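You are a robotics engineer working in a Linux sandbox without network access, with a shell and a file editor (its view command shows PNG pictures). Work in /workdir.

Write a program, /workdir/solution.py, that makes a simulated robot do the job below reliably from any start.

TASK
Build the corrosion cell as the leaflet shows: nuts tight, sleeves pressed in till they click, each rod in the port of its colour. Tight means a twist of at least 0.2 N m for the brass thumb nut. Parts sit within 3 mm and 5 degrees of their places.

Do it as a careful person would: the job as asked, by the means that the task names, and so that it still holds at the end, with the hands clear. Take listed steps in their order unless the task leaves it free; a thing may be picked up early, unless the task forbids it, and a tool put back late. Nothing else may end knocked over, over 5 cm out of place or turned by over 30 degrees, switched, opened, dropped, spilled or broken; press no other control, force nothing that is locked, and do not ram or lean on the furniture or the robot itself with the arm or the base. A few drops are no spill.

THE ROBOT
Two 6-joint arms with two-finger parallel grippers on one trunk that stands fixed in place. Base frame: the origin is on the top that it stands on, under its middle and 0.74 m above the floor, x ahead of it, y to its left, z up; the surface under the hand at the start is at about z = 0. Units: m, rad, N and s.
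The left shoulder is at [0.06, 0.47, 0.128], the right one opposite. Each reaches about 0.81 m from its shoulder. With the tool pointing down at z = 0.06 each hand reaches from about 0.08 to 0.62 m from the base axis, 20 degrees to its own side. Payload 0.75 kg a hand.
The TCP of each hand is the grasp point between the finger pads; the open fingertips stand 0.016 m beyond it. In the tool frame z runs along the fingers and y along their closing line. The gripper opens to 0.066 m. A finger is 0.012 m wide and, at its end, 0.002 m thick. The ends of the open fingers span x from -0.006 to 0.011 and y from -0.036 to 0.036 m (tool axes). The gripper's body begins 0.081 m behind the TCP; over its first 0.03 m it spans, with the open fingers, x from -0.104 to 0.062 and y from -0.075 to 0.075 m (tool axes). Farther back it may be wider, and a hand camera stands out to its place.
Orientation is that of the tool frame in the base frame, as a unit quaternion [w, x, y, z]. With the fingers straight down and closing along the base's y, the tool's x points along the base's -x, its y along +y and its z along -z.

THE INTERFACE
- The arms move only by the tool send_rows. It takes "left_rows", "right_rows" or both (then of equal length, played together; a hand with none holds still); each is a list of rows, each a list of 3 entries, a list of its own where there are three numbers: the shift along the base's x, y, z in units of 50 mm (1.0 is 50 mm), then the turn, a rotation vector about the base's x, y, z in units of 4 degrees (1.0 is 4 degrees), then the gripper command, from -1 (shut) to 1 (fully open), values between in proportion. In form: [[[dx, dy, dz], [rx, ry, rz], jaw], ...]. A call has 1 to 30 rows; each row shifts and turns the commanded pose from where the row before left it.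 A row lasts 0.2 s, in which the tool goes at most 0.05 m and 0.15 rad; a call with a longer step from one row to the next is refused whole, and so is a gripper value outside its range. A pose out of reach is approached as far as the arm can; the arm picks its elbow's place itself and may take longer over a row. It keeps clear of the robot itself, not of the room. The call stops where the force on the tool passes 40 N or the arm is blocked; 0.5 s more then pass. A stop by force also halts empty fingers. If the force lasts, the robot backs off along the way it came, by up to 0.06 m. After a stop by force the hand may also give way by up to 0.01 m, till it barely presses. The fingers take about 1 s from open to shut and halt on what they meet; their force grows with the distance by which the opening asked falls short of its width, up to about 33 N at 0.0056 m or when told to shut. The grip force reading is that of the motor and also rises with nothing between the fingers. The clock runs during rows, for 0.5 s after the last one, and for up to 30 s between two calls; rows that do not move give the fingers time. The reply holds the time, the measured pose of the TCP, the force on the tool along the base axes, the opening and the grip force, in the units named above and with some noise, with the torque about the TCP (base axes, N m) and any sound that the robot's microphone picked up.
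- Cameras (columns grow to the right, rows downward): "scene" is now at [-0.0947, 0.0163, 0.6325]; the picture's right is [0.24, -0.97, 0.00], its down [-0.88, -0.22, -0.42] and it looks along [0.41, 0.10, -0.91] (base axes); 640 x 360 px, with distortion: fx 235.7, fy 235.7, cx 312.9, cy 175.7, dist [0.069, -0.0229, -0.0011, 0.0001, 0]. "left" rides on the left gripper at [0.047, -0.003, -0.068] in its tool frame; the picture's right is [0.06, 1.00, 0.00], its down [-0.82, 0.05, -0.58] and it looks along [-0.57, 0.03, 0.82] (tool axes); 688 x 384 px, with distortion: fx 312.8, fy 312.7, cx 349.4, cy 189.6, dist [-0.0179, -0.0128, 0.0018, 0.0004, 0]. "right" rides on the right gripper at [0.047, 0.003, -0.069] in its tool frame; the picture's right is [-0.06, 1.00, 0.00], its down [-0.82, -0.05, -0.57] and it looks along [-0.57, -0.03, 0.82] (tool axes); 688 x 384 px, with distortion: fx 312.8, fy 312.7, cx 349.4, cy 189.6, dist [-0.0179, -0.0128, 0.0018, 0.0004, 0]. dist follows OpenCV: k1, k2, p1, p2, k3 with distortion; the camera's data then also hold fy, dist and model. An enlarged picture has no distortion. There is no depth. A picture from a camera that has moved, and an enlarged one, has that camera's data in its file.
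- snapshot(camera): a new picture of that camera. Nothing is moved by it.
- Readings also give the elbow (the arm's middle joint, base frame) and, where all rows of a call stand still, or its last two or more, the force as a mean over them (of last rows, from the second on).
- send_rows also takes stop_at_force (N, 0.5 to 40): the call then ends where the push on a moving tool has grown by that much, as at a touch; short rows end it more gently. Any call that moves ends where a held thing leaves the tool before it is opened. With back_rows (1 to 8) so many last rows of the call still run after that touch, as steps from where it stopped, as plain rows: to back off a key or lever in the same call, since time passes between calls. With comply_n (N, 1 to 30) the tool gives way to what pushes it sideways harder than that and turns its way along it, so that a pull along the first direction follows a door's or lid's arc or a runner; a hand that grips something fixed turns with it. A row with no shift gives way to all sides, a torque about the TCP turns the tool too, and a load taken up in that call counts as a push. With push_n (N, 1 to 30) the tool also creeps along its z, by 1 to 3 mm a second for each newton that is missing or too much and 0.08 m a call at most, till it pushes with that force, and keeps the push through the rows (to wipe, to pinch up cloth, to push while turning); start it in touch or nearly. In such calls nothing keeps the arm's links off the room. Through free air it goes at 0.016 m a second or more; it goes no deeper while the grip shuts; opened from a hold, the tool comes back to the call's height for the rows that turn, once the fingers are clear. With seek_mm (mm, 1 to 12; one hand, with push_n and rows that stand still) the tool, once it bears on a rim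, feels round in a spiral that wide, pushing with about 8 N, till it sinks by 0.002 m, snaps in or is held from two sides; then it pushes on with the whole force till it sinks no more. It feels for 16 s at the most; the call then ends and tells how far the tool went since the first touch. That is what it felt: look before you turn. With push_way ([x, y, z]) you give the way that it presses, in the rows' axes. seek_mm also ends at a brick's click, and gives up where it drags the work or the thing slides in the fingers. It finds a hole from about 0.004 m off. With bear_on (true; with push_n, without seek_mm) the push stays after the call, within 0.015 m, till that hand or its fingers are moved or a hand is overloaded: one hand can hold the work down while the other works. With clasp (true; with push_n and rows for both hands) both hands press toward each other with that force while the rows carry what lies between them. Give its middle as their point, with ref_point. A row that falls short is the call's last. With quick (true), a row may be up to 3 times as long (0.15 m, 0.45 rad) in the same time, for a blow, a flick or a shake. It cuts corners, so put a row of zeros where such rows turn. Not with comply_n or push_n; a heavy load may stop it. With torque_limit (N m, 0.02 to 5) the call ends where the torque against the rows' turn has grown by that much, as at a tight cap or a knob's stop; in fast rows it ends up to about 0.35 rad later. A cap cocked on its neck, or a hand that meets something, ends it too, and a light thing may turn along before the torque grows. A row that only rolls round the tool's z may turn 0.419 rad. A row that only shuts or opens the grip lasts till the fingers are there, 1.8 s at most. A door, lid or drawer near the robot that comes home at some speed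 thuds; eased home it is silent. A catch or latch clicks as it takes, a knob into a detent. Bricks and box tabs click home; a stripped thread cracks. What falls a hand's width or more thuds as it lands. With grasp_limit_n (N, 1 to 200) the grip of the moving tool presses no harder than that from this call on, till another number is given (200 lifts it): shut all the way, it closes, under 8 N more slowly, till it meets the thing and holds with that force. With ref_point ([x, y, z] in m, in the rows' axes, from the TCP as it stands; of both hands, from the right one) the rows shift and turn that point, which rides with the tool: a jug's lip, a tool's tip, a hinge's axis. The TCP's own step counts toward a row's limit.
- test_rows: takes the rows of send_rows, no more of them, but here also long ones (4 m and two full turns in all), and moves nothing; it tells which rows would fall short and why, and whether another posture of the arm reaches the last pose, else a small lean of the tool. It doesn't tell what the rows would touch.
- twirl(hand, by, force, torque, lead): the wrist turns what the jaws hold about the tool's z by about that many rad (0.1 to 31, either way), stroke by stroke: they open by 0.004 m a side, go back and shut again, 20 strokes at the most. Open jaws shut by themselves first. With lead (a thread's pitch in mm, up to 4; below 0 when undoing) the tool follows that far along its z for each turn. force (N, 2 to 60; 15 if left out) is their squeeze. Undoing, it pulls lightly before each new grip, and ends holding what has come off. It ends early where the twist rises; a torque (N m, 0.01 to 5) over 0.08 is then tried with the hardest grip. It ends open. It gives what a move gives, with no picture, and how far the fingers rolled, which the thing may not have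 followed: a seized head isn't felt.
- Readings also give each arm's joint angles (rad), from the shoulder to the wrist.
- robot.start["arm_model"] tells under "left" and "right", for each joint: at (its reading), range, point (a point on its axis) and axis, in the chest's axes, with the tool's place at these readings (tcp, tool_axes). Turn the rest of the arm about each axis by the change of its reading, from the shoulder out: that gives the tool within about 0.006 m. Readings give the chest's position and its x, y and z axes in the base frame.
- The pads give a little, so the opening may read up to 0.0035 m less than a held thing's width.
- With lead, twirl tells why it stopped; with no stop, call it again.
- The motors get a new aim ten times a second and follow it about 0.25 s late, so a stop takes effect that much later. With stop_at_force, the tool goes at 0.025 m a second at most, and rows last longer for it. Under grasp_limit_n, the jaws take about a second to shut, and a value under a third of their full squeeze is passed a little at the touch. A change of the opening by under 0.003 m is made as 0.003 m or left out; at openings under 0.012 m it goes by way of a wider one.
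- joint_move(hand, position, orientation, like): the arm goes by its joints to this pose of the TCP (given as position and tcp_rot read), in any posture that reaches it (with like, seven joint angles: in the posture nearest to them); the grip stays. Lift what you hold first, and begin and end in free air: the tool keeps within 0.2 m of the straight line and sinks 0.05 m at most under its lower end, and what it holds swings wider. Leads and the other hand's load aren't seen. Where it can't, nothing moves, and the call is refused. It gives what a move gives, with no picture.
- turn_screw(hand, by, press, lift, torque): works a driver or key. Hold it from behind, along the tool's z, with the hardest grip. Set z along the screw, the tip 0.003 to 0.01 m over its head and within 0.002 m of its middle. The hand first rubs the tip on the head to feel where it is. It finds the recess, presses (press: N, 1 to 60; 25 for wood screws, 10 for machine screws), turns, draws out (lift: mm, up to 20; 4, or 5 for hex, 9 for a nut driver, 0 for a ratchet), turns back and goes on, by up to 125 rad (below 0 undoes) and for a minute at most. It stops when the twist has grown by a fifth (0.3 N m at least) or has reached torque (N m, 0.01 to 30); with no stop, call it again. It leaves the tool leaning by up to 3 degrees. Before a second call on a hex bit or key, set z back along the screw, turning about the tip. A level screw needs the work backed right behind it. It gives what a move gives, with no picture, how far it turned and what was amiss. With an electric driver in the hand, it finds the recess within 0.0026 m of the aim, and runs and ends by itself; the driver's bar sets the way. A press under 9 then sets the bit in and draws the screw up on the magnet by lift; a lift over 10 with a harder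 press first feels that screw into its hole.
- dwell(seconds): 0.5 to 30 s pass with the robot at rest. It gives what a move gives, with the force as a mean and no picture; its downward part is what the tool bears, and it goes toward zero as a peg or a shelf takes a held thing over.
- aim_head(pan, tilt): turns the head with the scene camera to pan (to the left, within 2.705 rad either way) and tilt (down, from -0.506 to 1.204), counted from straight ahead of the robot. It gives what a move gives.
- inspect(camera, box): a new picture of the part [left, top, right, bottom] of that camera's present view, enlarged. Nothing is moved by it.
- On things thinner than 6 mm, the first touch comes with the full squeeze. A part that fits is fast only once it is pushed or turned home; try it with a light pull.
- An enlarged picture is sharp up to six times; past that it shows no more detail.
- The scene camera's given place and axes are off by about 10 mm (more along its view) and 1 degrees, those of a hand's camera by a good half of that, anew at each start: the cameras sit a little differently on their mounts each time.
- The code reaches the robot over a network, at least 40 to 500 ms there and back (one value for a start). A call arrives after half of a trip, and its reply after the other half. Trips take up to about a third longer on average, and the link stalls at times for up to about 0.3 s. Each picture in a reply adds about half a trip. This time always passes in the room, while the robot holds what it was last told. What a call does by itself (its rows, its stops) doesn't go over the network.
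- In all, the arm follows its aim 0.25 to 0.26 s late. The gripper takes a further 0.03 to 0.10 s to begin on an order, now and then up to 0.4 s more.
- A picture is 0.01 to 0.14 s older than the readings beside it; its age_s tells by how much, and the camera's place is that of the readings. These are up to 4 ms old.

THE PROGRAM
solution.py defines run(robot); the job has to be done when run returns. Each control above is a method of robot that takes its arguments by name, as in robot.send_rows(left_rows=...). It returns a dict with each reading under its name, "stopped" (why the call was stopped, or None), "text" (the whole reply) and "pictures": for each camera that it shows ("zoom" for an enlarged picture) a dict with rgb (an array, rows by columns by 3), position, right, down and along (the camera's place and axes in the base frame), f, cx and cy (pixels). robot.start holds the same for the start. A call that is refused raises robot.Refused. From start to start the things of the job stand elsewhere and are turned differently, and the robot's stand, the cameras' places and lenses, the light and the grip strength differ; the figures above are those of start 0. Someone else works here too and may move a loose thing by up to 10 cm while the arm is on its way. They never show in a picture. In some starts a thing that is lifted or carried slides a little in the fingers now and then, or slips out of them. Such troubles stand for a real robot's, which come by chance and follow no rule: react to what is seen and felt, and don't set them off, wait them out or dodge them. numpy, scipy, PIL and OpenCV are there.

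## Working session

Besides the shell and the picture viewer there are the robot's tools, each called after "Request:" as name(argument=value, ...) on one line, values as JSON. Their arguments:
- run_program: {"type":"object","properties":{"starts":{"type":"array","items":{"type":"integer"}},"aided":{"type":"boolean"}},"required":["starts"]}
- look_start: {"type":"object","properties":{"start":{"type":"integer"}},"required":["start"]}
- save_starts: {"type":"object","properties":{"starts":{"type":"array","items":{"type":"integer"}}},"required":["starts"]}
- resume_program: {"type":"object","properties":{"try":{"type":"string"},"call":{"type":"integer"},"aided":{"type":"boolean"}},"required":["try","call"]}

Start 0 reads:
clock: 0.0
left_position: [0.2883, 0.0054, 0.2246]
left_tcp_rot: [-0.004, 0.003, 1.0, 0.008]
left_ft_force: [-0.9, 3.9, -1.5]
left_ft_torque: [-0.05, -0.03, -0.02]
left_gripper_width: 0.066
left_grip_force: 0.2
left_joint angles: [1.114, 0.714, 0.0, 0.489, 0.002, 1.958, 1.108]
left_elbow: [0.1669, 0.253, 0.3161]
right_position: [0.2664, -0.3614, 0.3517]
right_tcp_rot: [-0.004, 0.001, 1.0, -0.003]
right_ft_force: [-0.3, -0.2, 0.4]
right_ft_torque: [0.01, 0.03, -0.04]
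right_gripper_width: 0.066
right_grip_force: 0.0
right_joint angles: [0.485, -0.325, 0.0, 1.484, 0.0, 1.993, 0.485]
right_elbow: [0.025, -0.488, 0.431]
chest position: [0.0, 0.0, 0.1279]
chest axes: [[1.0, -0.0004, 0.0], [0.0004, 1.0, 0.0], [0.0, 0.0, 1.0]]
head pan, tilt: [0.244, 1.131]
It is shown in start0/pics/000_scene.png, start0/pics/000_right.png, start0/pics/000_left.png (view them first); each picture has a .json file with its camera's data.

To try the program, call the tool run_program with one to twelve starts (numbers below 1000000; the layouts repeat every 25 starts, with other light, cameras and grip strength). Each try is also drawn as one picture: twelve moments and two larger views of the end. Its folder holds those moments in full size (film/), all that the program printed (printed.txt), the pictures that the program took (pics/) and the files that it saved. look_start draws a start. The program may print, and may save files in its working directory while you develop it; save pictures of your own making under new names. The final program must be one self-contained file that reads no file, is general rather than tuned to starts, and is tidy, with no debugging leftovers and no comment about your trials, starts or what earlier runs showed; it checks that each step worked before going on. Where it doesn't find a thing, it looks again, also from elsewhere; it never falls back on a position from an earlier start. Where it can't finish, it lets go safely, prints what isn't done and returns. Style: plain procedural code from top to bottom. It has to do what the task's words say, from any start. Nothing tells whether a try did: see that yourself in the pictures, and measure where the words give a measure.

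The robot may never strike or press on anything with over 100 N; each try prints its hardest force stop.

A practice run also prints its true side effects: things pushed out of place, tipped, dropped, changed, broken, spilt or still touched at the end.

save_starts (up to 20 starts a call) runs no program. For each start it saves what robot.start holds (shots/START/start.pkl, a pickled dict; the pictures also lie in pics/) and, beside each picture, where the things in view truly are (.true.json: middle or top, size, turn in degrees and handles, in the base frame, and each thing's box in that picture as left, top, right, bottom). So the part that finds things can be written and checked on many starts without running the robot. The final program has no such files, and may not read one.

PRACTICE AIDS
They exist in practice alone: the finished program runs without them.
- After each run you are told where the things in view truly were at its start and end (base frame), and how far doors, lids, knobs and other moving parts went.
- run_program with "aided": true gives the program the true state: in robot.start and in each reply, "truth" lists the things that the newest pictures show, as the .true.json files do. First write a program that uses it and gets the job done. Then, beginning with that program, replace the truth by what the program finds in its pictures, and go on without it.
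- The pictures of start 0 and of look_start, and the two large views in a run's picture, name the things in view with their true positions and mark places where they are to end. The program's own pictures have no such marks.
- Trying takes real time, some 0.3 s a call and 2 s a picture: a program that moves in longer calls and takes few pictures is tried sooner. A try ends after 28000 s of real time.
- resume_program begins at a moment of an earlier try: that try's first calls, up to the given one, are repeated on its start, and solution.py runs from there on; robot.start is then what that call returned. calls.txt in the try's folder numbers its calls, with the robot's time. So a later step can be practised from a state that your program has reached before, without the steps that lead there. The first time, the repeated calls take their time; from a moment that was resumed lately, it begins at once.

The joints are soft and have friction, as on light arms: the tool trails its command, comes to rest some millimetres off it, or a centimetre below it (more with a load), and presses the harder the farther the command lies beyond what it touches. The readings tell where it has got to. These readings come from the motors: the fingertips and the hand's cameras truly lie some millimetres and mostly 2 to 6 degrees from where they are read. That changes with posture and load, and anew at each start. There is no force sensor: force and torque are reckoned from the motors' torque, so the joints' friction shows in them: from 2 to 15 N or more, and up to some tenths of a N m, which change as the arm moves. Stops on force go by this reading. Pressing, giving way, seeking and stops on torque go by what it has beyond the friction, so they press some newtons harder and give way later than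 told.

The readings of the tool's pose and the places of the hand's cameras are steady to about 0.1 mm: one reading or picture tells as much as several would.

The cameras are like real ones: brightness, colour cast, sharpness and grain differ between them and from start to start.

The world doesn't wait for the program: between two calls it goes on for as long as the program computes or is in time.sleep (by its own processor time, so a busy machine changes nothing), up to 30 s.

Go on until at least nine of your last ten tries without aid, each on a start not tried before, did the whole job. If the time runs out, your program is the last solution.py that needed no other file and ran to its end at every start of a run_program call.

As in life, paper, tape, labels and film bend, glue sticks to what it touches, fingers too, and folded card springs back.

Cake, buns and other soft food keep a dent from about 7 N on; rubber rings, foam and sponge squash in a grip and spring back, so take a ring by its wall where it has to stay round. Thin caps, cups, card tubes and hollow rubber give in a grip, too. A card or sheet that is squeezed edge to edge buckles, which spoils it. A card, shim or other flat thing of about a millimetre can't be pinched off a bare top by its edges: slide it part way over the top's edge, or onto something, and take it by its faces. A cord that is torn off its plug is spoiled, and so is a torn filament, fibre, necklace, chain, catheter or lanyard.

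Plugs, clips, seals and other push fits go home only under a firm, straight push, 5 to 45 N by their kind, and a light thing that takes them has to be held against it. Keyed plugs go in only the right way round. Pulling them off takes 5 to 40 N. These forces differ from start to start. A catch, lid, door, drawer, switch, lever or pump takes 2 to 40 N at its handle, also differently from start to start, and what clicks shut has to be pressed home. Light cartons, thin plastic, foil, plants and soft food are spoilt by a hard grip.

```bash
cd /workdir; ls -laR . | head -50; for f in start0/pics/*.json; do echo $f; cat $f; echo; done; nproc; free -g; python3 -V; pip list 2>/dev/null
```

```text
.:
total 16
drwxr-xr-x  4 agent agent 4096 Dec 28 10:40 .
drwxr-xr-x 22 root  root  4096 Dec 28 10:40 ..
drwxr-xr-x  2 agent agent 4096 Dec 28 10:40 pics
drwxr-xr-x  3 agent agent 4096 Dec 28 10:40 start0

./pics:
total 8
drwxr-xr-x 2 agent agent 4096 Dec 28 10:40 .
drwxr-xr-x 4 agent agent 4096 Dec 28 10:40 ..

./start0:
total 12
drwxr-xr-x 3 agent agent 4096 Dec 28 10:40 .
drwxr-xr-x 4 agent agent 4096 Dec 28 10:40 ..
drwxr-xr-x 2 agent agent 4096 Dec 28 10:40 pics

./start0/pics:
total 1120
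drwxr-xr-x 2 agent agent   4096 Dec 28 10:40 .
drwxr-xr-x 3 agent agent   4096 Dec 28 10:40 ..
-rw-r--r-- 1 agent agent    275 Jan  1  1970 000_left.json
-rw-r--r-- 1 agent agent 338997 Jan  1  1970 000_left.png
-rw-r--r-- 1 agent agent    278 Jan  1  1970 000_right.json
-rw-r--r-- 1 agent agent 406397 Jan  1  1970 000_right.png
-rw-r--r-- 1 agent agent    275 Jan  1  1970 000_scene.json
-rw-r--r-- 1 agent agent 375031 Jan  1  1970 000_scene.png
start0/pics/000_left.json
{"position": [0.2425, 0.0019, 0.2942], "right": [-0.057, 0.9983, 0.0152], "down": [0.8214, 0.0383, 0.5691], "along": [0.5675, 0.0449, -0.8221], "f": 312.8, "cx": 349.4, "cy": 189.6, "fy": 312.7, "dist": [-0.0179, -0.0128, 0.0018, 0.0004, 0], "model": "radial", "age_s": 0.03}
start0/pics/000_right.json
{"position": [0.2197, -0.3572, 0.4212], "right": [0.0591, 0.9982, -0.0066], "down": [0.8219, -0.045, 0.5679], "along": [0.5666, -0.039, -0.8231], "f": 312.8, "cx": 349.4, "cy": 189.6, "fy": 312.7, "dist": [-0.0179, -0.0128, 0.0018, 0.0004, 0], "model": "radial", "age_s": 0.022}
start0/pics/000_scene.json
{"position": [-0.0947, 0.0163, 0.6325], "right": [0.2423, -0.9702, 0.0], "down": [-0.8782, -0.2193, -0.425], "along": [0.4123, 0.103, -0.9052], "f": 235.7, "cx": 312.9, "cy": 175.7, "fy": 235.7, "dist": [0.069, -0.0229, -0.0011, 0.0001, 0], "model": "radial", "age_s": 0.034}
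2
               total        used        free      shared  buff/cache   available
Mem:               3           0           3           0           0           3
Swap:              0           0           0
Python 3.13.15
```

View /workdir/start0/pics/000_scene.png

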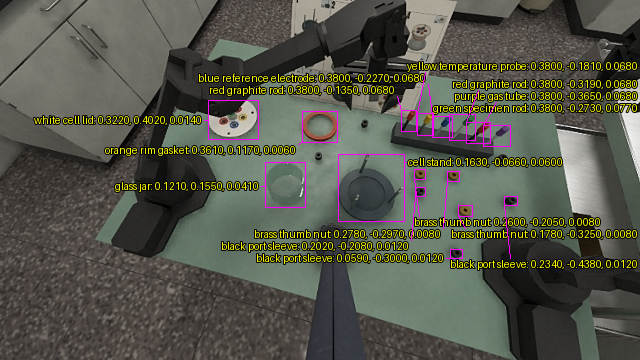

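View /workdir/start0/pics/000_left.png

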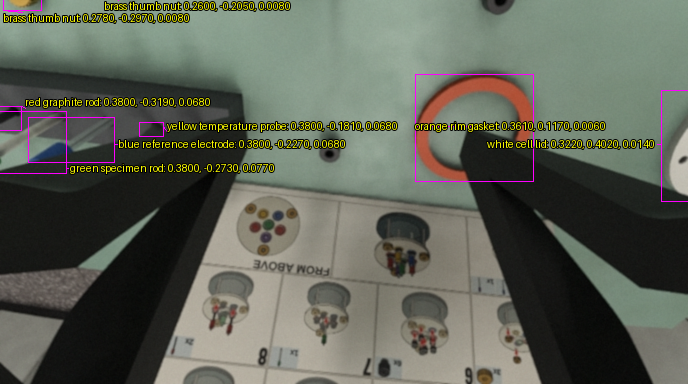

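View /workdir/start0/pics/000_right.png

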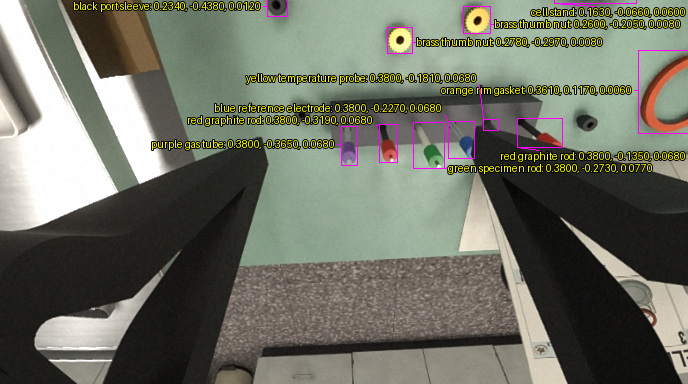

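Request:
save_starts(starts=[0,1,2,3,4,5,6,7,8,9,10,11,12,13,14,15,16,17,18,19])

```text
shots/0: start.pkl, pics/000_scene.true.json, pics/000_right.true.json, pics/000_left.true.json
shots/1: start.pkl, pics/000_scene.true.json, pics/000_right.true.json, pics/000_left.true.json
shots/2: start.pkl, pics/000_scene.true.json, pics/000_right.true.json, pics/000_left.true.json
shots/3: start.pkl, pics/000_scene.true.json, pics/000_right.true.json, pics/000_left.true.json
shots/4: start.pkl, pics/000_scene.true.json, pics/000_right.true.json, pics/000_left.true.json
shots/5: start.pkl, pics/000_scene.true.json, pics/000_right.true.json, pics/000_left.true.json
shots/6: start.pkl, pics/000_scene.true.json, pics/000_right.true.json, pics/000_left.true.json
shots/7: start.pkl, pics/000_scene.true.json, pics/000_right.true.json, pics/000_left.true.json
shots/8: start.pkl, pics/000_scene.true.json, pics/000_right.true.json, pics/000_left.true.json
shots/9: start.pkl, pics/000_scene.true.json, pics/000_right.true.json, pics/000_left.true.json
shots/10: start.pkl, pics/000_scene.true.json, pics/000_right.true.json, pics/000_left.true.json
shots/11: start.pkl, pics/000_scene.true.json, pics/000_right.true.json, pics/000_left.true.json
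shots/12: start.pkl, pics/000_scene.true.json, pics/000_right.true.json, pics/000_left.true.json
shots/13: start.pkl, pics/000_scene.true.json, pics/000_right.true.json, pics/000_left.true.json
shots/14: start.pkl, pics/000_scene.true.json, pics/000_right.true.json, pics/000_left.true.json
shots/15: start.pkl, pics/000_scene.true.json, pics/000_right.true.json, pics/000_left.true.json
shots/16: start.pkl, pics/000_scene.true.json, pics/000_right.true.json, pics/000_left.true.json
shots/17: start.pkl, pics/000_scene.true.json, pics/000_right.true.json, pics/000_left.true.json
shots/18: start.pkl, pics/000_scene.true.json, pics/000_right.true.json, pics/000_left.true.json
shots/19: start.pkl, pics/000_scene.true.json, pics/000_right.true.json, pics/000_left.true.json
```

Request:
look_start(start=1)

```text
clock: 0.0
left_position: [0.3957, 0.4692, 0.2037]
left_tcp_rot: [-0.006, 0.0, 1.0, 0.001]
left_ft_force: [-0.3, -0.3, 0.4]
left_ft_torque: [-0.01, -0.02, 0.01]
left_gripper_width: 0.0659
left_grip_force: 0.1
left_joint angles: [0.002, -0.066, 0.0, 1.731, -0.002, 1.491, 0.002]
left_elbow: [0.0988, 0.4701, 0.4308]
right_position: [0.273, -0.3174, 0.3458]
right_tcp_rot: [-0.005, -0.001, 1.0, -0.004]
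right_ft_force: [0.2, -0.6, -0.4]
right_ft_torque: [0.03, -0.02, -0.04]
right_gripper_width: 0.0659
right_grip_force: 0.1
right_joint angles: [0.623, -0.241, 0.0, 1.429, 0.0, 1.967, 0.62]
right_elbow: [0.049, -0.478, 0.4341]
chest position: [-0.0002, 0.0001, 0.1281]
chest axes: [[1.0, 0.0, 0.0], [0.0, 1.0, 0.0], [0.0, 0.0, 1.0]]
head pan, tilt: [0.021, 1.201]
pictures: runs/002_start1/pics/000_scene.png, runs/002_start1/pics/000_right.png, runs/002_start1/pics/000_left.png
```

```bash
cd /workdir; ls shots/0 shots/0/pics; cat shots/0/pics/000_scene.true.json; python3 -c "
import pickle
d=pickle.load(open('shots/0/start.pkl','rb'))
for k,v in d.items():
    if k=='pictures':
        for c,p in v.items(): print(c,{a:(b if a!='rgb' else b.shape) for a,b in p.items()})
    else: print(k,v)
"; python3 -c "import cv2,scipy,numpy,PIL; print(cv2.__version__,scipy.__version__,numpy.__version__,PIL.__version__)"
```

```text
shots/0:
pics
start.pkl

shots/0/pics:
000_left.json
000_left.png
000_left.true.json
000_right.json
000_right.png
000_right.true.json
000_scene.json
000_scene.png
000_scene.true.json
{"time_s": 0.0, "things": [{"name": "cell stand", "centre": [0.163, -0.066, 0.06], "size": [0.156, 0.156, 0.12], "yaw": -65.0, "tilt": 0, "foot_top_z": [0.0, 0.12], "box": [338, 154, 404, 221]}, {"name": "glass jar", "centre": [0.121, 0.155, 0.041], "size": [0.1, 0.1, 0.082], "yaw": -83.0, "tilt": 0, "foot_top_z": [0.0, 0.082], "box": [265, 162, 305, 207]}, {"name": "orange rim gasket", "centre": [0.361, 0.117, 0.006], "size": [0.112, 0.112, 0.011], "yaw": -66.0, "tilt": 0, "foot_top_z": [0.0, 0.011], "box": [302, 111, 337, 142]}, {"name": "white cell lid", "centre": [0.322, 0.402, 0.014], "size": [0.156, 0.156, 0.028], "yaw": -25.0, "tilt": 0, "foot_top_z": [0.0, 0.028], "box":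 [208, 100, 258, 139]}, {"name": "green specimen rod", "centre": [0.38, -0.273, 0.077], "size": [0.016, 0.016, 0.141], "yaw": -90.0, "tilt": 0, "foot_top_z": [0.006, 0.147], "box": [449, 114, 475, 140]}, {"name": "purple gas tube", "centre": [0.38, -0.365, 0.068], "size": [0.016, 0.016, 0.123], "yaw": -90.0, "tilt": 0, "foot_top_z": [0.006, 0.129], "box": [483, 125, 510, 146]}, {"name": "red graphite rod", "centre": [0.38, -0.135, 0.068], "size": [0.016, 0.016, 0.123], "yaw": -90.0, "tilt": 0, "foot_top_z": [0.006, 0.129], "box": [401, 110, 416, 131]}, {"name": "red graphite rod", "centre": [0.38, -0.319, 0.068], "size": [0.016, 0.016, 0.123], "yaw": -90.0, "tilt": 0, "foot_top_z": [0.006, 0.129], "box": [466, 122, 490, 143]}, {"name": "blue reference electrode", "centre": [0.38, -0.227, 0.068], "size": [0.016, 0.016, 0.123], "yaw": -90.0, "tilt": 0, "foot_top_z": [0.006, 0.129], "box": [432, 116, 452, 137]}, {"name": "yellow temperature probe", "centre": [0.38, -0.181, 0.068], "size": [0.016, 0.016, 0.123], "yaw": -90.0, "tilt": 0, "foot_top_z": [0.006, 0.129], "box": [417, 113, 433, 135]}, {"name": "brass thumb nut", "centre": [0.26, -0.205, 0.008], "size": [0.027, 0.027, 0.015], "yaw": -141.0, "tilt": 0, "foot_top_z": [0.0, 0.015], "box": [414, 169, 425, 179]}, {"name": "brass thumb nut", "centre": [0.178, -0.325, 0.008], "size": [0.027, 0.027, 0.015], "yaw": -135.0, "tilt": 0, "foot_top_z": [0.0, 0.015], "box": [458, 205, 472, 216]}, {"name": "brass thumb nut", "centre": [0.278, -0.297, 0.008], "size": [0.027, 0.027, 0.015], "yaw": -71.0, "tilt": 0, "foot_top_z": [0.0, 0.015], "box": [447, 171, 459, 181]}, {"name": "black port sleeve", "centre": [0.234, -0.438, 0.012], "size": [0.021, 0.021, 0.023], "yaw": -91.0, "tilt": 0, "foot_top_z": [0.0, 0.023], "box": [504, 196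, 517, 205]}, {"name": "black port sleeve", "centre": [0.202, -0.208, 0.012], "size": [0.021, 0.021, 0.023], "yaw": -50.0, "tilt": 0, "foot_top_z": [0.0, 0.023], "box": [415, 187, 425, 196]}, {"name": "black port sleeve", "centre": [0.059, -0.3, 0.012], "size": [0.021, 0.021, 0.023], "yaw": 75.0, "tilt": 0, "foot_top_z": [0.0, 0.023], "box": [450, 249, 462, 258]}]}stopped None
text clock: 0.0
left_position: [0.2883, 0.0054, 0.2246]
left_tcp_rot: [-0.004, 0.003, 1.0, 0.008]
left_ft_force: [-0.9, 3.9, -1.5]
left_ft_torque: [-0.05, -0.03, -0.02]
left_gripper_width: 0.066
left_grip_force: 0.2
left_joint angles: [1.114, 0.714, 0.0, 0.489, 0.002, 1.958, 1.108]
left_elbow: [0.1669, 0.253, 0.3161]
right_position: [0.2664, -0.3614, 0.3517]
right_tcp_rot: [-0.004, 0.001, 1.0, -0.003]
right_ft_force: [-0.3, -0.2, 0.4]
right_ft_torque: [0.01, 0.03, -0.04]
right_gripper_width: 0.066
right_grip_force: 0.0
right_joint angles: [0.485, -0.325, 0.0, 1.484, 0.0, 1.993, 0.485]
right_elbow: [0.025, -0.488, 0.431]
chest position: [0.0, 0.0, 0.1279]
chest axes: [[1.0, -0.0004, 0.0], [0.0004, 1.0, 0.0], [0.0, 0.0, 1.0]]
head pan, tilt: [0.244, 1.131]
clock 0.0
left_position [0.2883, 0.0054, 0.2246]
left_tcp_rot [-0.004, 0.003, 1.0, 0.008]
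left_ft_force [-0.9, 3.9, -1.5]
left_ft_torque [-0.05, -0.03, -0.02]
left_gripper_width 0.066
left_grip_force 0.2
left_joint angles [1.114, 0.714, 0.0, 0.489, 0.002, 1.958, 1.108]
left_elbow [0.1669, 0.253, 0.3161]
right_position [0.2664, -0.3614, 0.3517]
right_tcp_rot [-0.004, 0.001, 1.0, -0.003]
right_ft_force [-0.3, -0.2, 0.4]
right_ft_torque [0.01, 0.03, -0.04]
right_gripper_width 0.066
right_grip_force 0.0
right_joint angles [0.485, -0.325, 0.0, 1.484, 0.0, 1.993, 0.485]
right_elbow [0.025, -0.488, 0.431]
chest position [0.0, 0.0, 0.1279]
chest axes [[1.0, -0.0004, 0.0], [0.0004, 1.0, 0.0], [0.0, 0.0, 1.0]]
head pan, tilt [0.244, 1.131]
scene {'position': array([-0.0947,  0.0163,  0.6325]), 'right': array([ 0.2423, -0.9702,  0.    ]), 'down': array([-0.8782, -0.2193, -0.425 ]), 'along': array([ 0.4123,  0.103 , -0.9052]), 'f': 235.7, 'cx': 312.9, 'cy': 175.7, 'fy': 235.7, 'dist': array([ 0.069 , -0.0229, -0.0011,  0.0001,  0.    ]), 'model': 'radial', 'age_s': 0.034, 'rgb': (360, 640, 3)}
right {'position': array([ 0.2197, -0.3572,  0.4212]), 'right': array([ 0.0591,  0.9982, -0.0066]), 'down': array([ 0.8219, -0.045 ,  0.5679]), 'along': array([ 0.5666, -0.039 , -0.8231]), 'f': 312.8, 'cx': 349.4, 'cy': 189.6, 'fy': 312.7, 'dist': array([-0.0179, -0.0128,  0.0018,  0.0004,  0.    ]), 'model': 'radial', 'age_s': 0.022, 'rgb': (384, 688, 3)}
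left {'position': array([0.2425, 0.0019, 0.2942]), 'right': array([-0.057 ,  0.9983,  0.0152]), 'down': array([0.8214, 0.0383, 0.5691]), 'along': array([ 0.5675,  0.0449, -0.8221]), 'f': 312.8, 'cx': 349.4, 'cy': 189.6, 'fy': 312.7, 'dist': array([-0.0179, -0.0128,  0.0018,  0.0004,  0.    ]), 'model': 'radial', 'age_s': 0.03, 'rgb': (384, 688, 3)}
arm_model {'left': {'at': [1.11335, 0.71314, 0.0, 0.48799, 0.00105, 1.95826, 1.10846], 'range': [[-3.05433, 3.05433], [-1.81514, 1.22173], [0.0, 0.0], [0.03491, 3.10669], [-3.05433, 3.05433], [-1.8326, 2.19911], [-3.05433, 3.05433]], 'point': [[0.06, 0.47, -0.048], [0.06, 0.47, 0.0], [0.06, 0.47, 0.0], [0.1666, 0.2535, 0.188], [0.2489, 0.0862, 0.2602], [0.2901, 0.0025, 0.2963], [0.2892, 0.0042, 0.1916]], 'axis': [[0.0, 0.0, -1.0], [0.8972, 0.4417, 0.0], [0.0, 0.0, 0.0], [0.8972, 0.4417, 0.0], [-0.4119, 0.8366, -0.3612], [0.8974, 0.4413, -0.001], [0.0088, -0.0155, 0.9998]], 'slides': [False, False, False, False, False, False, False], 'tcp': [0.2885, 0.0056, 0.0966], 'tool_axes': [[-1.0, 0.0045, 0.0081], [0.0046, 0.9999, 0.0155], [-0.008, 0.0155, -0.9998]]}, 'right': {'at': [0.48468, -0.32515, 0.0, 1.48405, 0.0, 1.99369, 0.4845], 'range': [[-3.05433, 3.05433], [-1.81514, 1.22173], [0.0, 0.0], [0.03491, 3.10669], [-3.05433, 3.05433], [-1.8326, 2.19911], [-3.05433, 3.05433]], 'point': [[0.06, -0.47, -0.048], [0.06, -0.47, 0.0], [0.06, -0.47, 0.0], [0.0251, -0.4884, 0.3033], [0.1873, -0.403, 0.3834], [0.2684, -0.3603, 0.4234], [0.2674, -0.3608, 0.3187]], 'axis': [[0.0, 0.0, 1.0], [-0.4659, 0.8849, 0.0], [0.0, 0.0, 0.0], [-0.4659, 0.8849, 0.0], [0.8109, 0.4269, 0.4003], [-0.4659, 0.8849, 0.0], [-0.0097, -0.0051, -0.9999]], 'slides': [False, False, False, False, False, False, False], 'tcp': [0.2665, -0.3613, 0.2237], 'tool_axes': [[-1.0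, 0.0007, 0.0089], [0.0006, 1.0, -0.0051], [-0.0089, -0.0051, -0.9999]]}}
4.12.0 1.16.1 2.3.5 12.3.0
```

View /workdir/runs/002_start1/pics/000_scene.png

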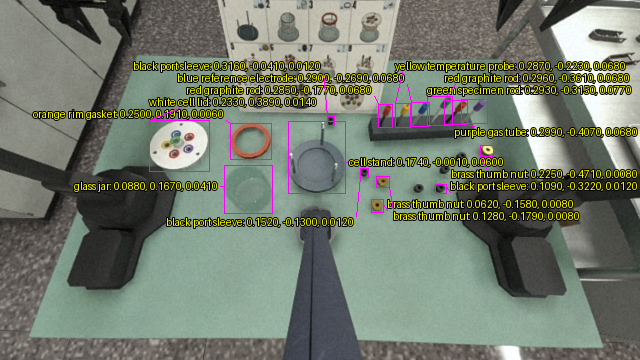

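```bash
cd /workdir; mkdir -p my; cat > my/mont.py <<'E'
import pickle,cv2,numpy as np,sys
ims=[]
for s in range(20):
    d=pickle.load(open(f'shots/{s}/start.pkl','rb'))
    im=d['pictures']['scene']['rgb'][:,:,::-1].copy() if 'pictures' in d else d['scene']['rgb'][:,:,::-1].copy()
    cv2.putText(im,str(s),(5,25),0,0.8,(0,255,255),2)
    ims.append(im)
for k in range(0,20,6):
    sub=ims[k:k+6]
    while len(sub)<6: sub.append(np.zeros_like(ims[0]))
    cv2.imwrite(f'my/m{k}.png',np.vstack([np.hstack(sub[i:i+2]) for i in (0,2,4)]))
E
python3 my/mont.py
python3 - <<'E'
import json
for s in range(20):
    t=json.load(open(f'/workdir/shots/{s}/pics/000_scene.true.json'))['things']
    print(s,'; '.join(f"{x['name'].split()[-1]} {x['centre'][0]:.2f},{x['centre'][1]:.2f}"+(f" y{x['yaw']:.0f}" if x['name'].split()[-1] in('stand','lid') else '') for x in t))
E
```

```text
0 stand 0.16,-0.07 y-65; jar 0.12,0.15; gasket 0.36,0.12; lid 0.32,0.40 y-25; rod 0.38,-0.27; tube 0.38,-0.36; rod 0.38,-0.14; rod 0.38,-0.32; electrode 0.38,-0.23; probe 0.38,-0.18; nut 0.26,-0.20; nut 0.18,-0.33; nut 0.28,-0.30; sleeve 0.23,-0.44; sleeve 0.20,-0.21; sleeve 0.06,-0.30
1 stand 0.17,-0.00 y-103; jar 0.09,0.17; gasket 0.25,0.19; lid 0.23,0.39 y152; rod 0.29,-0.32; tube 0.30,-0.41; rod 0.28,-0.18; rod 0.30,-0.36; electrode 0.29,-0.27; probe 0.29,-0.22; nut 0.06,-0.16; nut 0.23,-0.47; nut 0.13,-0.18; sleeve 0.11,-0.32; sleeve 0.32,-0.04; sleeve 0.15,-0.13
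2 stand 0.33,-0.06 y-88; jar 0.16,-0.04; gasket 0.41,0.14; lid 0.31,0.32 y-18; rod 0.41,-0.32; tube 0.40,-0.41; rod 0.42,-0.18; rod 0.41,-0.36; electrode 0.41,-0.27; probe 0.41,-0.23; nut 0.19,-0.14; nut 0.14,-0.23; nut 0.28,-0.34; sleeve 0.45,-0.06; sleeve 0.27,-0.18; sleeve 0.49,-0.47
3 stand 0.20,0.01 y84; jar 0.20,0.17; gasket 0.36,0.08; lid 0.45,0.36 y111; rod 0.36,-0.32; tube 0.35,-0.41; rod 0.36,-0.18; rod 0.36,-0.37; electrode 0.36,-0.28; probe 0.36,-0.23; nut 0.06,-0.15; nut 0.24,-0.14; nut 0.42,-0.31; sleeve 0.37,-0.12; sleeve 0.12,-0.28; sleeve 0.18,-0.31
4 stand 0.24,-0.03 y-92; jar 0.17,0.17; gasket 0.35,0.14; lid 0.29,0.36 y43; rod 0.39,-0.20; tube 0.39,-0.29; rod 0.39,-0.06; rod 0.39,-0.25; electrode 0.39,-0.15; probe 0.39,-0.11; nut 0.31,-0.19; nut 0.38,-0.38; nut 0.17,-0.33; sleeve 0.13,-0.08; sleeve 0.39,-0.51; sleeve 0.55,-0.24
5 stand 0.16,0.02 y-106; jar 0.40,0.38; gasket 0.35,0.08; lid 0.21,0.27 y-79; rod 0.39,-0.26; tube 0.39,-0.35; rod 0.39,-0.12; rod 0.39,-0.30; electrode 0.39,-0.21; probe 0.39,-0.17; nut 0.46,-0.45; nut 0.13,-0.12; nut 0.35,-0.42; sleeve 0.32,-0.03; sleeve 0.30,-0.37; sleeve 0.28,-0.09
6 stand 0.31,-0.01 y-97; jar 0.14,0.14; gasket 0.36,0.16; lid 0.27,0.36 y-132; rod 0.38,-0.27; tube 0.38,-0.36; rod 0.38,-0.14; rod 0.38,-0.32; electrode 0.38,-0.23; probe 0.38,-0.18; nut 0.36,-0.49; nut 0.31,-0.42; nut 0.27,-0.15; sleeve 0.22,-0.13; sleeve 0.18,-0.09; sleeve 0.14,-0.17
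7 stand 0.33,0.00 y-90; jar 0.20,0.16; gasket 0.42,0.18; lid 0.34,0.39 y139; rod 0.45,-0.31; tube 0.45,-0.40; rod 0.45,-0.17; rod 0.45,-0.36; electrode 0.45,-0.26; probe 0.45,-0.22; nut 0.56,-0.23; nut 0.51,-0.33; nut 0.25,-0.44; sleeve 0.32,-0.13; sleeve 0.26,-0.22; sleeve 0.39,-0.27
8 stand 0.28,0.00 y-5; jar 0.28,0.18; gasket 0.43,0.21; lid 0.33,0.38 y175; rod 0.39,-0.31; tube 0.39,-0.40; rod 0.40,-0.17; rod 0.39,-0.35; electrode 0.40,-0.26; probe 0.40,-0.22; nut 0.36,-0.50; nut 0.28,-0.31; nut 0.29,-0.17; sleeve 0.25,-0.38; sleeve 0.47,-0.32; sleeve 0.41,0.02
9 stand 0.19,0.01 y96; jar 0.21,0.18; gasket 0.35,0.18; lid 0.30,0.37 y-60; rod 0.36,-0.30; tube 0.36,-0.39; rod 0.36,-0.16; rod 0.36,-0.35; electrode 0.36,-0.25; probe 0.36,-0.21; nut 0.32,0.06; nut 0.29,-0.49; nut 0.42,-0.27; sleeve 0.39,-0.03; sleeve 0.34,-0.02; sleeve 0.47,-0.38
10 stand 0.17,-0.03 y168; jar 0.20,0.16; gasket 0.36,0.19; lid 0.26,0.37 y97; rod 0.35,-0.27; tube 0.34,-0.36; rod 0.36,-0.13; rod 0.34,-0.32; electrode 0.35,-0.22; probe 0.36,-0.18; nut 0.46,-0.29; nut 0.54,-0.27; nut 0.26,-0.17; sleeve 0.26,-0.42; sleeve 0.17,-0.21; sleeve 0.33,0.03
11 stand 0.25,-0.01 y-93; jar 0.17,0.20; gasket 0.36,0.19; lid 0.36,0.36 y80; rod 0.39,-0.29; tube 0.40,-0.38; rod 0.39,-0.15; rod 0.40,-0.34; electrode 0.39,-0.25; probe 0.39,-0.20; nut 0.37,-0.47; nut 0.23,-0.20; nut 0.12,-0.03; sleeve 0.27,-0.14; sleeve 0.40,0.02; sleeve 0.39,-0.10
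12 stand 0.33,-0.05 y-90; jar 0.21,0.12; gasket 0.41,0.12; lid 0.31,0.32 y29; rod 0.41,-0.34; tube 0.41,-0.43; rod 0.41,-0.20; rod 0.41,-0.38; electrode 0.41,-0.29; probe 0.41,-0.24; nut 0.33,-0.42; nut 0.48,-0.28; nut 0.44,-0.08; sleeve 0.21,-0.47; sleeve 0.20,-0.01; sleeve 0.10,-0.23
13 stand 0.33,0.00 y-90; jar 0.15,0.14; gasket 0.39,0.16; lid 0.37,0.35 y-45; rod 0.41,-0.28; tube 0.43,-0.37; rod 0.39,-0.14; rod 0.42,-0.33; electrode 0.41,-0.23; probe 0.40,-0.19; nut 0.45,0.03; nut 0.57,-0.23; nut 0.30,-0.17; sleeve 0.15,-0.00; sleeve 0.28,-0.39; sleeve 0.28,-0.29
14 stand 0.39,-0.06 y-3; jar 0.30,0.11; gasket 0.20,-0.01; lid 0.20,0.28 y-65; rod 0.43,-0.34; tube 0.43,-0.43; rod 0.43,-0.20; rod 0.43,-0.39; electrode 0.43,-0.29; probe 0.43,-0.25; nut 0.55,-0.40; nut 0.32,-0.26; nut 0.33,-0.47; sleeve 0.14,-0.37; sleeve 0.55,-0.31; sleeve 0.43,-0.52
15 stand 0.33,-0.05 y-90; jar 0.12,-0.10; gasket 0.34,0.14; lid 0.39,0.41 y152; rod 0.43,-0.32; tube 0.43,-0.41; rod 0.43,-0.18; rod 0.43,-0.37; electrode 0.43,-0.28; probe 0.43,-0.23; nut 0.23,-0.42; nut 0.44,-0.10; nut 0.29,-0.18; sleeve 0.19,0.05; sleeve 0.33,-0.25; sleeve 0.24,-0.18
16 stand 0.35,-0.04 y-94; jar 0.42,0.27; gasket 0.34,0.14; lid 0.11,0.18 y172; rod 0.41,-0.34; tube 0.41,-0.43; rod 0.43,-0.20; rod 0.41,-0.39; electrode 0.42,-0.30; probe 0.42,-0.25; nut 0.52,-0.35; nut 0.34,-0.20; nut 0.29,-0.34; sleeve 0.21,-0.43; sleeve 0.25,-0.27; sleeve 0.18,-0.13
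17 stand 0.17,-0.00 y74; jar 0.17,0.18; gasket 0.33,0.20; lid 0.26,0.37 y69; rod 0.38,-0.30; tube 0.38,-0.39; rod 0.39,-0.16; rod 0.38,-0.35; electrode 0.39,-0.25; probe 0.39,-0.21; nut 0.30,-0.18; nut 0.31,-0.47; nut 0.32,-0.32; sleeve 0.21,-0.23; sleeve 0.35,0.01; sleeve 0.32,-0.08
18 stand 0.27,0.01 y-86; jar 0.24,0.17; gasket 0.38,0.17; lid 0.35,0.40 y-84; rod 0.38,-0.27; tube 0.38,-0.36; rod 0.38,-0.14; rod 0.38,-0.32; electrode 0.38,-0.23; probe 0.38,-0.18; nut 0.51,-0.24; nut 0.16,-0.34; nut 0.21,-0.41; sleeve 0.13,-0.15; sleeve 0.58,-0.32; sleeve 0.11,0.02
19 stand 0.30,0.00 y-91; jar 0.11,0.17; gasket 0.37,0.17; lid 0.26,0.35 y-168; rod 0.36,-0.28; tube 0.36,-0.38; rod 0.37,-0.14; rod 0.36,-0.33; electrode 0.37,-0.24; probe 0.37,-0.19; nut 0.18,-0.12; nut 0.18,-0.34; nut 0.18,-0.07; sleeve 0.22,0.11; sleeve 0.44,-0.35; sleeve 0.13,-0.06
```

View /workdir/my/m0.png

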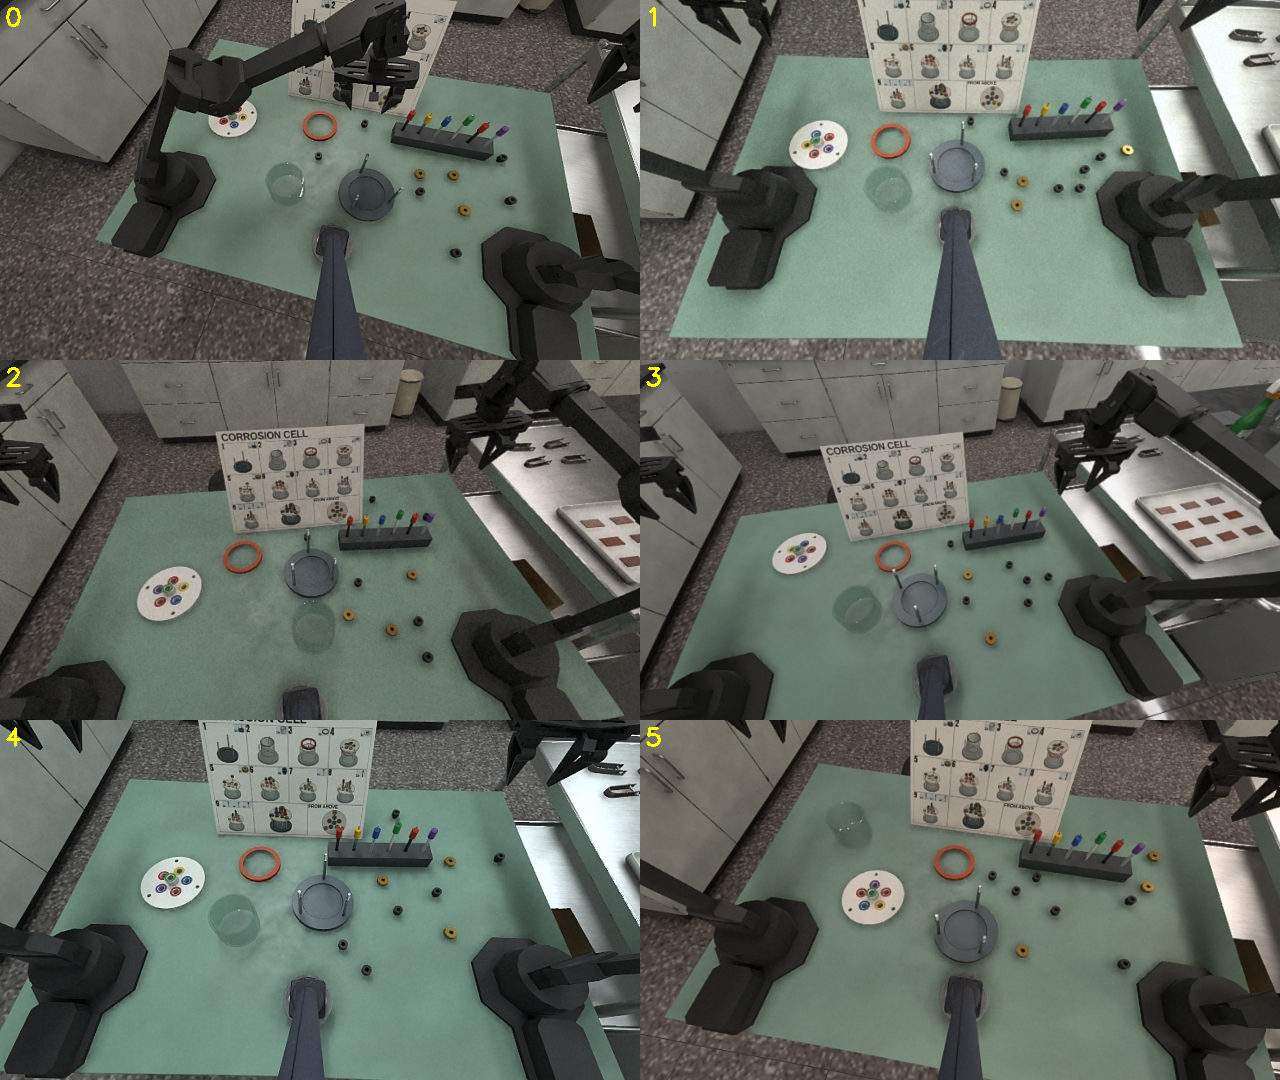

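```bash
cd /workdir; cat > solution.py <<'E'
import numpy as np, cv2, pickle
def run(robot):
    print(robot.start.keys())
    print(robot.start.get('truth'))
    r=robot.aim_head(pan=0.0,tilt=0.75)
    print(r['text']); print(r.keys())
    for b in [(230,60,330,160),(310,60,410,160),(230,130,330,230),(310,130,410,230),(220,60,420,240)]:
        r=robot.inspect(camera='scene',box=list(b))
    print(r['text']); print({k:(v if k!='rgb' else v.shape) for k,v in r['pictures']['zoom'].items()})
    r=robot.aim_head(pan=0.0,tilt=1.2)
    r=robot.snapshot(camera='scene')
    print(r['text'])
    for b in [(130,100,230,180),(200,110,300,220),(270,110,370,200),(360,80,490,150),(350,140,490,220)]:
        r=robot.inspect(camera='scene',box=list(b))
    print(r.get('truth'))
E
```

```text
(no output)
```

Request:
run_program(starts=[1], aided=true)

```text
start 1: the program ran to its end; ended at 11 s after 13 calls; force stops 0; side effects: none; picture: runs/003_start1/film.png
truly, at the start (base frame, m): cell stand middle [0.174, -0.001, 0.06], turned -103.0 degrees; glass jar middle [0.088, 0.167, 0.041], turned -83.0 degrees; orange rim gasket middle [0.25, 0.191, 0.006], turned -68.0 degrees; white cell lid middle [0.233, 0.389, 0.014], turned 152.0 degrees; green specimen rod middle [0.293, -0.315, 0.077], turned -86.0 degrees; purple gas tube middle [0.299, -0.407, 0.068], turned -86.0 degrees; red graphite rod middle [0.285, -0.177, 0.068], turned -86.0 degrees; red graphite rod middle [0.296, -0.361, 0.068], turned -86.0 degrees; blue reference electrode middle [0.29, -0.269, 0.068], turned -86.0 degrees; yellow temperature probe middle [0.287, -0.223, 0.068], turned -86.0 degrees; brass thumb nut middle [0.062, -0.158, 0.008], turned -109.0 degrees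; brass thumb nut middle [0.225, -0.471, 0.008], turned -143.0 degrees; brass thumb nut middle [0.128, -0.179, 0.008], turned 120.0 degrees; black port sleeve middle [0.109, -0.322, 0.012], turned 56.0 degrees; black port sleeve middle [0.316, -0.041, 0.012], turned -126.0 degrees; black port sleeve middle [0.152, -0.13, 0.012], turned -1.0 degrees
truly, at the end (base frame, m): cell stand middle [0.174, -0.001, 0.06], turned -103.0 degrees; glass jar middle [0.088, 0.167, 0.041], turned -83.0 degrees; orange rim gasket middle [0.25, 0.191, 0.006], turned -68.0 degrees; white cell lid middle [0.233, 0.389, 0.014], turned 152.0 degrees; green specimen rod middle [0.293, -0.315, 0.077], turned -86.0 degrees; purple gas tube middle [0.299, -0.407, 0.068], turned -86.0 degrees; red graphite rod middle [0.285, -0.177, 0.068], turned -86.0 degrees; red graphite rod middle [0.296, -0.361, 0.068], turned -86.0 degrees; blue reference electrode middle [0.29, -0.269, 0.068], turned -86.0 degrees; yellow temperature probe middle [0.287, -0.223, 0.068], turned -86.0 degrees; brass thumb nut middle [0.062, -0.158, 0.008], turned -109.0 degrees; brass thumb nut middle [0.225, -0.471, 0.008], turned -143.0 degrees; brass thumb nut middle [0.128, -0.179, 0.008], turned 120.0 degrees; black port sleeve middle [0.109, -0.322, 0.012], turned 56.0 degrees; black port sleeve middle [0.316, -0.041, 0.012], turned -126.0 degrees; black port sleeve middle [0.152, -0.13, 0.012], turned -1.0 degrees
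'along': array([ 0.7321, -0.0011, -0.6812]), 'f': 478.0, 'cx': 306.1, 'cy': 229.2, 'age_s': 0.048, 'rgb': (358, 640, 3)}
taken
[{'name': 'cell stand', 'centre': [0.174, -0.001, 0.06], 'size': [0.156, 0.156, 0.12], 'yaw': -103.0, 'tilt': 0, 'foot_top_z': [0.0, 0.12]}, {'name': 'glass jar', 'centre': [0.088, 0.167, 0.041], 'size': [0.1, 0.1, 0.082], 'yaw': -83.0, 'tilt': 0, 'foot_top_z': [0.0, 0.082]}, {'name': 'orange rim gasket', 'centre': [0.25, 0.191, 0.006], 'size': [0.112, 0.112, 0.011], 'yaw': -68.0, 'tilt': 0, 'foot_top_z': [0.0, 0.011]}, {'name': 'white cell lid', 'centre': [0.233, 0.389, 0.014], 'size': [0.156, 0.156, 0.028], 'yaw': 152.0, 'tilt': 0, 'foot_top_z': [0.0, 0.028]}, {'name': 'green specimen rod', 'centre': [0.293, -0.315, 0.077], 'size': [0.016, 0.016, 0.141], 'yaw': -86.0, 'tilt': 0, 'foot_top_z': [0.006, 0.147]}, {'name': 'purple gas tube', 'centre': [0.299, -0.407, 0.068], 'size': [0.016, 0.016, 0.123], 'yaw': -86.0, 'tilt': 0, 'foot_top_z': [0.006, 0.129]}, {'name': 'red graphite rod', 'centre': [0.285, -0.177, 0.068], 'size': [0.016, 0.016, 0.123], 'yaw': -86.0, 'tilt': 0, 'foot_top_z': [0.006, 0.129]}, {'name': 'red graphite rod', 'centre': [0.296, -0.361, 0.068], 'size': [0.016, 0.016, 0.123], 'yaw': -86.0, 'tilt': 0, 'foot_top_z': [0.006, 0.129]}, {'name': 'blue reference electrode', 'centre': [0.29, -0.269, 0.068], 'size': [0.016, 0.016, 0.123], 'yaw': -86.0, 'tilt': 0, 'foot_top_z': [0.006, 0.129]}, {'name': 'yellow temperature probe', 'centre': [0.287, -0.223, 0.068], 'size': [0.016, 0.016, 0.123], 'yaw': -86.0, 'tilt': 0, 'foot_top_z': [0.006, 0.129]}, {'name': 'brass thumb nut', 'centre': [0.062, -0.158, 0.008], 'size': [0.027, 0.027, 0.015], 'yaw': -109.0, 'tilt': 0, 'foot_top_z': [0.0, 0.015]}, {'name': 'brass thumb nut', 'centre': [0.225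, -0.471, 0.008], 'size': [0.027, 0.027, 0.015], 'yaw': -143.0, 'tilt': 0, 'foot_top_z': [0.0, 0.015]}, {'name': 'brass thumb nut', 'centre': [0.128, -0.179, 0.008], 'size': [0.027, 0.027, 0.015], 'yaw': 120.0, 'tilt': 0, 'foot_top_z': [0.0, 0.015]}, {'name': 'black port sleeve', 'centre': [0.109, -0.322, 0.012], 'size': [0.021, 0.021, 0.023], 'yaw': 56.0, 'tilt': 0, 'foot_top_z': [0.0, 0.023]}, {'name': 'black port sleeve', 'centre': [0.316, -0.041, 0.012], 'size': [0.021, 0.021, 0.023], 'yaw': -126.0, 'tilt': 0, 'foot_top_z': [0.0, 0.023]}, {'name': 'black port sleeve', 'centre': [0.152, -0.13, 0.012], 'size': [0.021, 0.021, 0.023], 'yaw': -1.0, 'tilt': 0, 'foot_top_z': [0.0, 0.023]}]
```

```bash
cd /workdir/runs/003_start1; ls -R . | head -60; cat calls.txt; cut -c1-1500 printed.txt
```

```text
.:
calls.txt
film
film.png
pics
printed.txt
solution.py

./film:
00_0s.png
01_0s.png
02_7s.png
03_7s.png
04_7s.png
05_7s.png
06_7s.png
07_7s.png
08_7s.png
09_7s.png
10_11s.png
11_11s.png

./pics:
000_left.json
000_left.png
000_right.json
000_right.png
000_scene.json
000_scene.png
002_zoom.json
002_zoom.png
003_zoom.json
003_zoom.png
004_zoom.json
004_zoom.png
005_zoom.json
005_zoom.png
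006_zoom.json
006_zoom.png
009_scene.json
009_scene.png
010_zoom.json
010_zoom.png
011_zoom.json
011_zoom.png
012_zoom.json
012_zoom.png
013_zoom.json
013_zoom.png
014_zoom.json
014_zoom.png
1 1.6 s aim_head
2 2.0 s inspect
3 2.7 s inspect
4 3.4 s inspect
5 4.0 s inspect
6 4.7 s inspect
7 6.7 s aim_head
8 7.2 s snapshot
9 7.9 s inspect
10 8.7 s inspect
11 9.4 s inspect
12 10.1 s inspect
13 10.8 s inspect
dict_keys(['stopped', 'text', 'clock', 'left_position', 'left_tcp_rot', 'left_ft_force', 'left_ft_torque', 'left_gripper_width', 'left_grip_force', 'left_joint angles', 'left_elbow', 'right_position', 'right_tcp_rot', 'right_ft_force', 'right_ft_torque', 'right_gripper_width', 'right_grip_force', 'right_joint angles', 'right_elbow', 'chest position', 'chest axes', 'head pan, tilt', 'truth', 'pictures', 'arm_model'])
[{'name': 'cell stand', 'centre': [0.174, -0.001, 0.06], 'size': [0.156, 0.156, 0.12], 'yaw': -103.0, 'tilt': 0, 'foot_top_z': [0.0, 0.12]}, {'name': 'glass jar', 'centre': [0.088, 0.167, 0.041], 'size': [0.1, 0.1, 0.082], 'yaw': -83.0, 'tilt': 0, 'foot_top_z': [0.0, 0.082]}, {'name': 'orange rim gasket', 'centre': [0.25, 0.191, 0.006], 'size': [0.112, 0.112, 0.011], 'yaw': -68.0, 'tilt': 0, 'foot_top_z': [0.0, 0.011]}, {'name': 'white cell lid', 'centre': [0.233, 0.389, 0.014], 'size': [0.156, 0.156, 0.028], 'yaw': 152.0, 'tilt': 0, 'foot_top_z': [0.0, 0.028]}, {'name': 'green specimen rod', 'centre': [0.293, -0.315, 0.077], 'size': [0.016, 0.016, 0.141], 'yaw': -86.0, 'tilt': 0, 'foot_top_z': [0.006, 0.147]}, {'name': 'purple gas tube', 'centre': [0.299, -0.407, 0.068], 'size': [0.016, 0.016, 0.123], 'yaw': -86.0, 'tilt': 0, 'foot_top_z': [0.006, 0.129]}, {'name': 'red graphite rod', 'centre': [0.285, -0.177, 0.068], 'size': [0.016, 0.016, 0.123], 'yaw': -86.0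, 'tilt': 0, 'foot_top_z': [0.006, 0.129]}, {'name': 'red graphite rod', 'centre': [0.296, -0.361, 0.068], 'size': [0.016, 0.016, 0.123], 'yaw': -86.0, 'tilt': 0, 'foot_top_z': [0.006, 0.129]}, {'name': 'blue reference electrode', 'centre': [0.29, -0.269, 0.068], 'size': [0.016, 0.016, 0.123], 'yaw': -86.0, 'tilt': 0, 'foot_top_z': [0.006, 0.129]}, {'name': 'yellow temperature probe', 'centre': [0.287, -0.223, 0.068], 'size': [0.016, 0.016, 0.123], 'yaw': -86.0, 'tilt': 0, 'foot_top_z': [0.006, 0.129]}, {'name': 'brass
clock: 1.6
left_position: [0.3957, 0.4692, 0.2037]
left_tcp_rot: [-0.006, 0.0, 1.0, 0.001]
left_ft_force: [1.5, -0.2, 1.3]
left_ft_torque: [0.0, 0.08, -0.03]
left_gripper_width: 0.0659
left_grip_force: 0.0
left_joint angles: [0.002, -0.066, 0.0, 1.731, -0.002, 1.491, 0.002]
left_elbow: [0.0988, 0.4701, 0.4308]
right_position: [0.2729, -0.3173, 0.3459]
right_tcp_rot: [-0.005, -0.001, 1.0, -0.004]
right_ft_force: [-0.8, -0.3, -1.7]
right_ft_torque: [0.03, -0.2, 0.01]
right_gripper_width: 0.0659
right_grip_force: 0.0
right_joint angles: [0.623, -0.241, 0.0, 1.429, 0.0, 1.967, 0.62]
right_elbow: [0.049, -0.478, 0.4341]
chest position: [-0.0002, 0.0001, 0.1281]
chest axes: [[1.0, 0.0, 0.0], [0.0, 1.0, 0.0], [0.0, 0.0, 1.0]]
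head pan, tilt: [-0.002, 0.749]
dict_keys(['stopped', 'text', 'clock', 'left_position', 'left_tcp_rot', 'left_ft_force', 'left_ft_torque', 'left_gripper_width', 'left_grip_force', 'left_joint angles', 'left_elbow', 'right_position', 'right_tcp_rot', 'right_ft_force', 'right_ft_torque', 'right_gripper_width', 'right_grip_force', 'right_joint angles', 'right_elbow', 'chest position', 'chest axes', 'head pan, tilt', 'truth', 'pictures'])
2.01 times; it has an f, cx and cy of its own
{'position': array([-6.600e-02, -1.000e-04,  6.637e-01]), 'right': array([-0.0015, -1.    ,  0.    ]), 'down': array([-0.6812,  0.001 , -0.7321]), 'along': array([ 0.7321, -0.0011, -0.6812]), 'f': 478.0, 'cx': 306.1, 'cy': 229.2, 'age_s': 0.048, 'rgb': (358, 640, 3)}
taken
[{'name': 'cell stand', 'centre': [0.174, -0.001, 0.06], 'size': [0.156, 0.156, 0.12], 'yaw': -103.0, 'tilt': 0, 'foot_top_z': [0.0, 0.12]}, {'name': 'glass jar', 'centre': [0.088, 0.167, 0.041], 'size': [0.1, 0.1, 0.082], 'yaw': -83.0, 'tilt': 0, 'foot_top_z': [0.0, 0.082]}, {'name': 'orange rim gasket', 'centre': [0.25, 0.191, 0.006], 'size': [0.112, 0.112, 0.011], 'yaw': -68.0, 'tilt': 0, 'foot_top_z': [0.0, 0.011]}, {'name': 'white cell lid', 'centre': [0.233, 0.389, 0.014], 'size': [0.156, 0.156, 0.028], 'yaw': 152.0, 'tilt': 0, 'foot_top_z': [0.0, 0.028]}, {'name': 'green specimen rod', 'centre': [0.293, -0.315, 0.077], 'size': [0.016, 0.016, 0.141], 'yaw': -86.0, 'tilt': 0, 'foot_top_z': [0.006, 0.147]}, {'name': 'purple gas tube', 'centre': [0.299, -0.407, 0.068], 'size': [0.016, 0.016, 0.123], 'yaw': -86.0, 'tilt': 0, 'foot_top_z': [0.006, 0.129]}, {'name': 'red graphite rod', 'centre': [0.285, -0.177, 0.068], 'size': [0.016, 0.016, 0.123], 'yaw': -86.0, 'tilt': 0, 'foot_top_z': [0.006, 0.129]}, {'name': 'red graphite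 rod', 'centre': [0.296, -0.361, 0.068], 'size': [0.016, 0.016, 0.123], 'yaw': -86.0, 'tilt': 0, 'foot_top_z': [0.006, 0.129]}, {'name': 'blue reference electrode', 'centre': [0.29, -0.269, 0.068], 'size': [0.016, 0.016, 0.123], 'yaw': -86.0, 'tilt': 0, 'foot_top_z': [0.006, 0.129]}, {'name': 'yellow temperature probe', 'centre': [0.287, -0.223, 0.068], 'size': [0.016, 0.016, 0.123], 'yaw': -86.0, 'tilt': 0, 'foot_top_z': [0.006, 0.129]}, {'name': 'brass
```

View /workdir/runs/003_start1/pics/006_zoom.png

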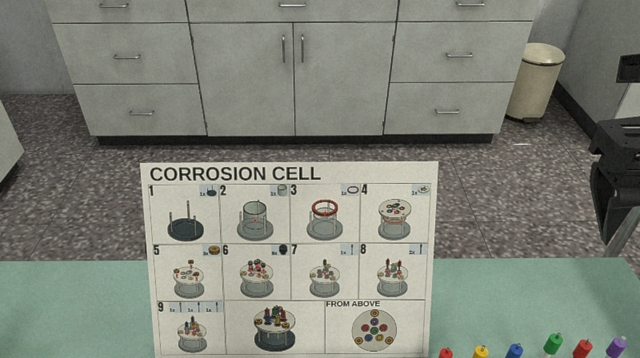

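```bash
cd /workdir/runs/003_start1/pics; python3 -c "
import cv2,numpy as np
I=[cv2.imread(f'{i:03d}_zoom.png') for i in (2,3,4,5)]
print([i.shape for i in I])
cv2.imwrite('/workdir/my/a.png',np.vstack([np.hstack(I[:2]),np.hstack(I[2:])]))
I=[cv2.imread(f'{i:03d}_zoom.png') for i in (10,11,12,13)]
print([i.shape for i in I])
cv2.imwrite('/workdir/my/b.png',np.vstack([np.hstack(I[:2]),np.hstack(I[2:])]))
"
```

```text
[(358, 640, 3), (358, 640, 3), (358, 640, 3), (358, 640, 3)]
[(358, 640, 3), (358, 640, 3), (358, 640, 3), (358, 640, 3)]
```

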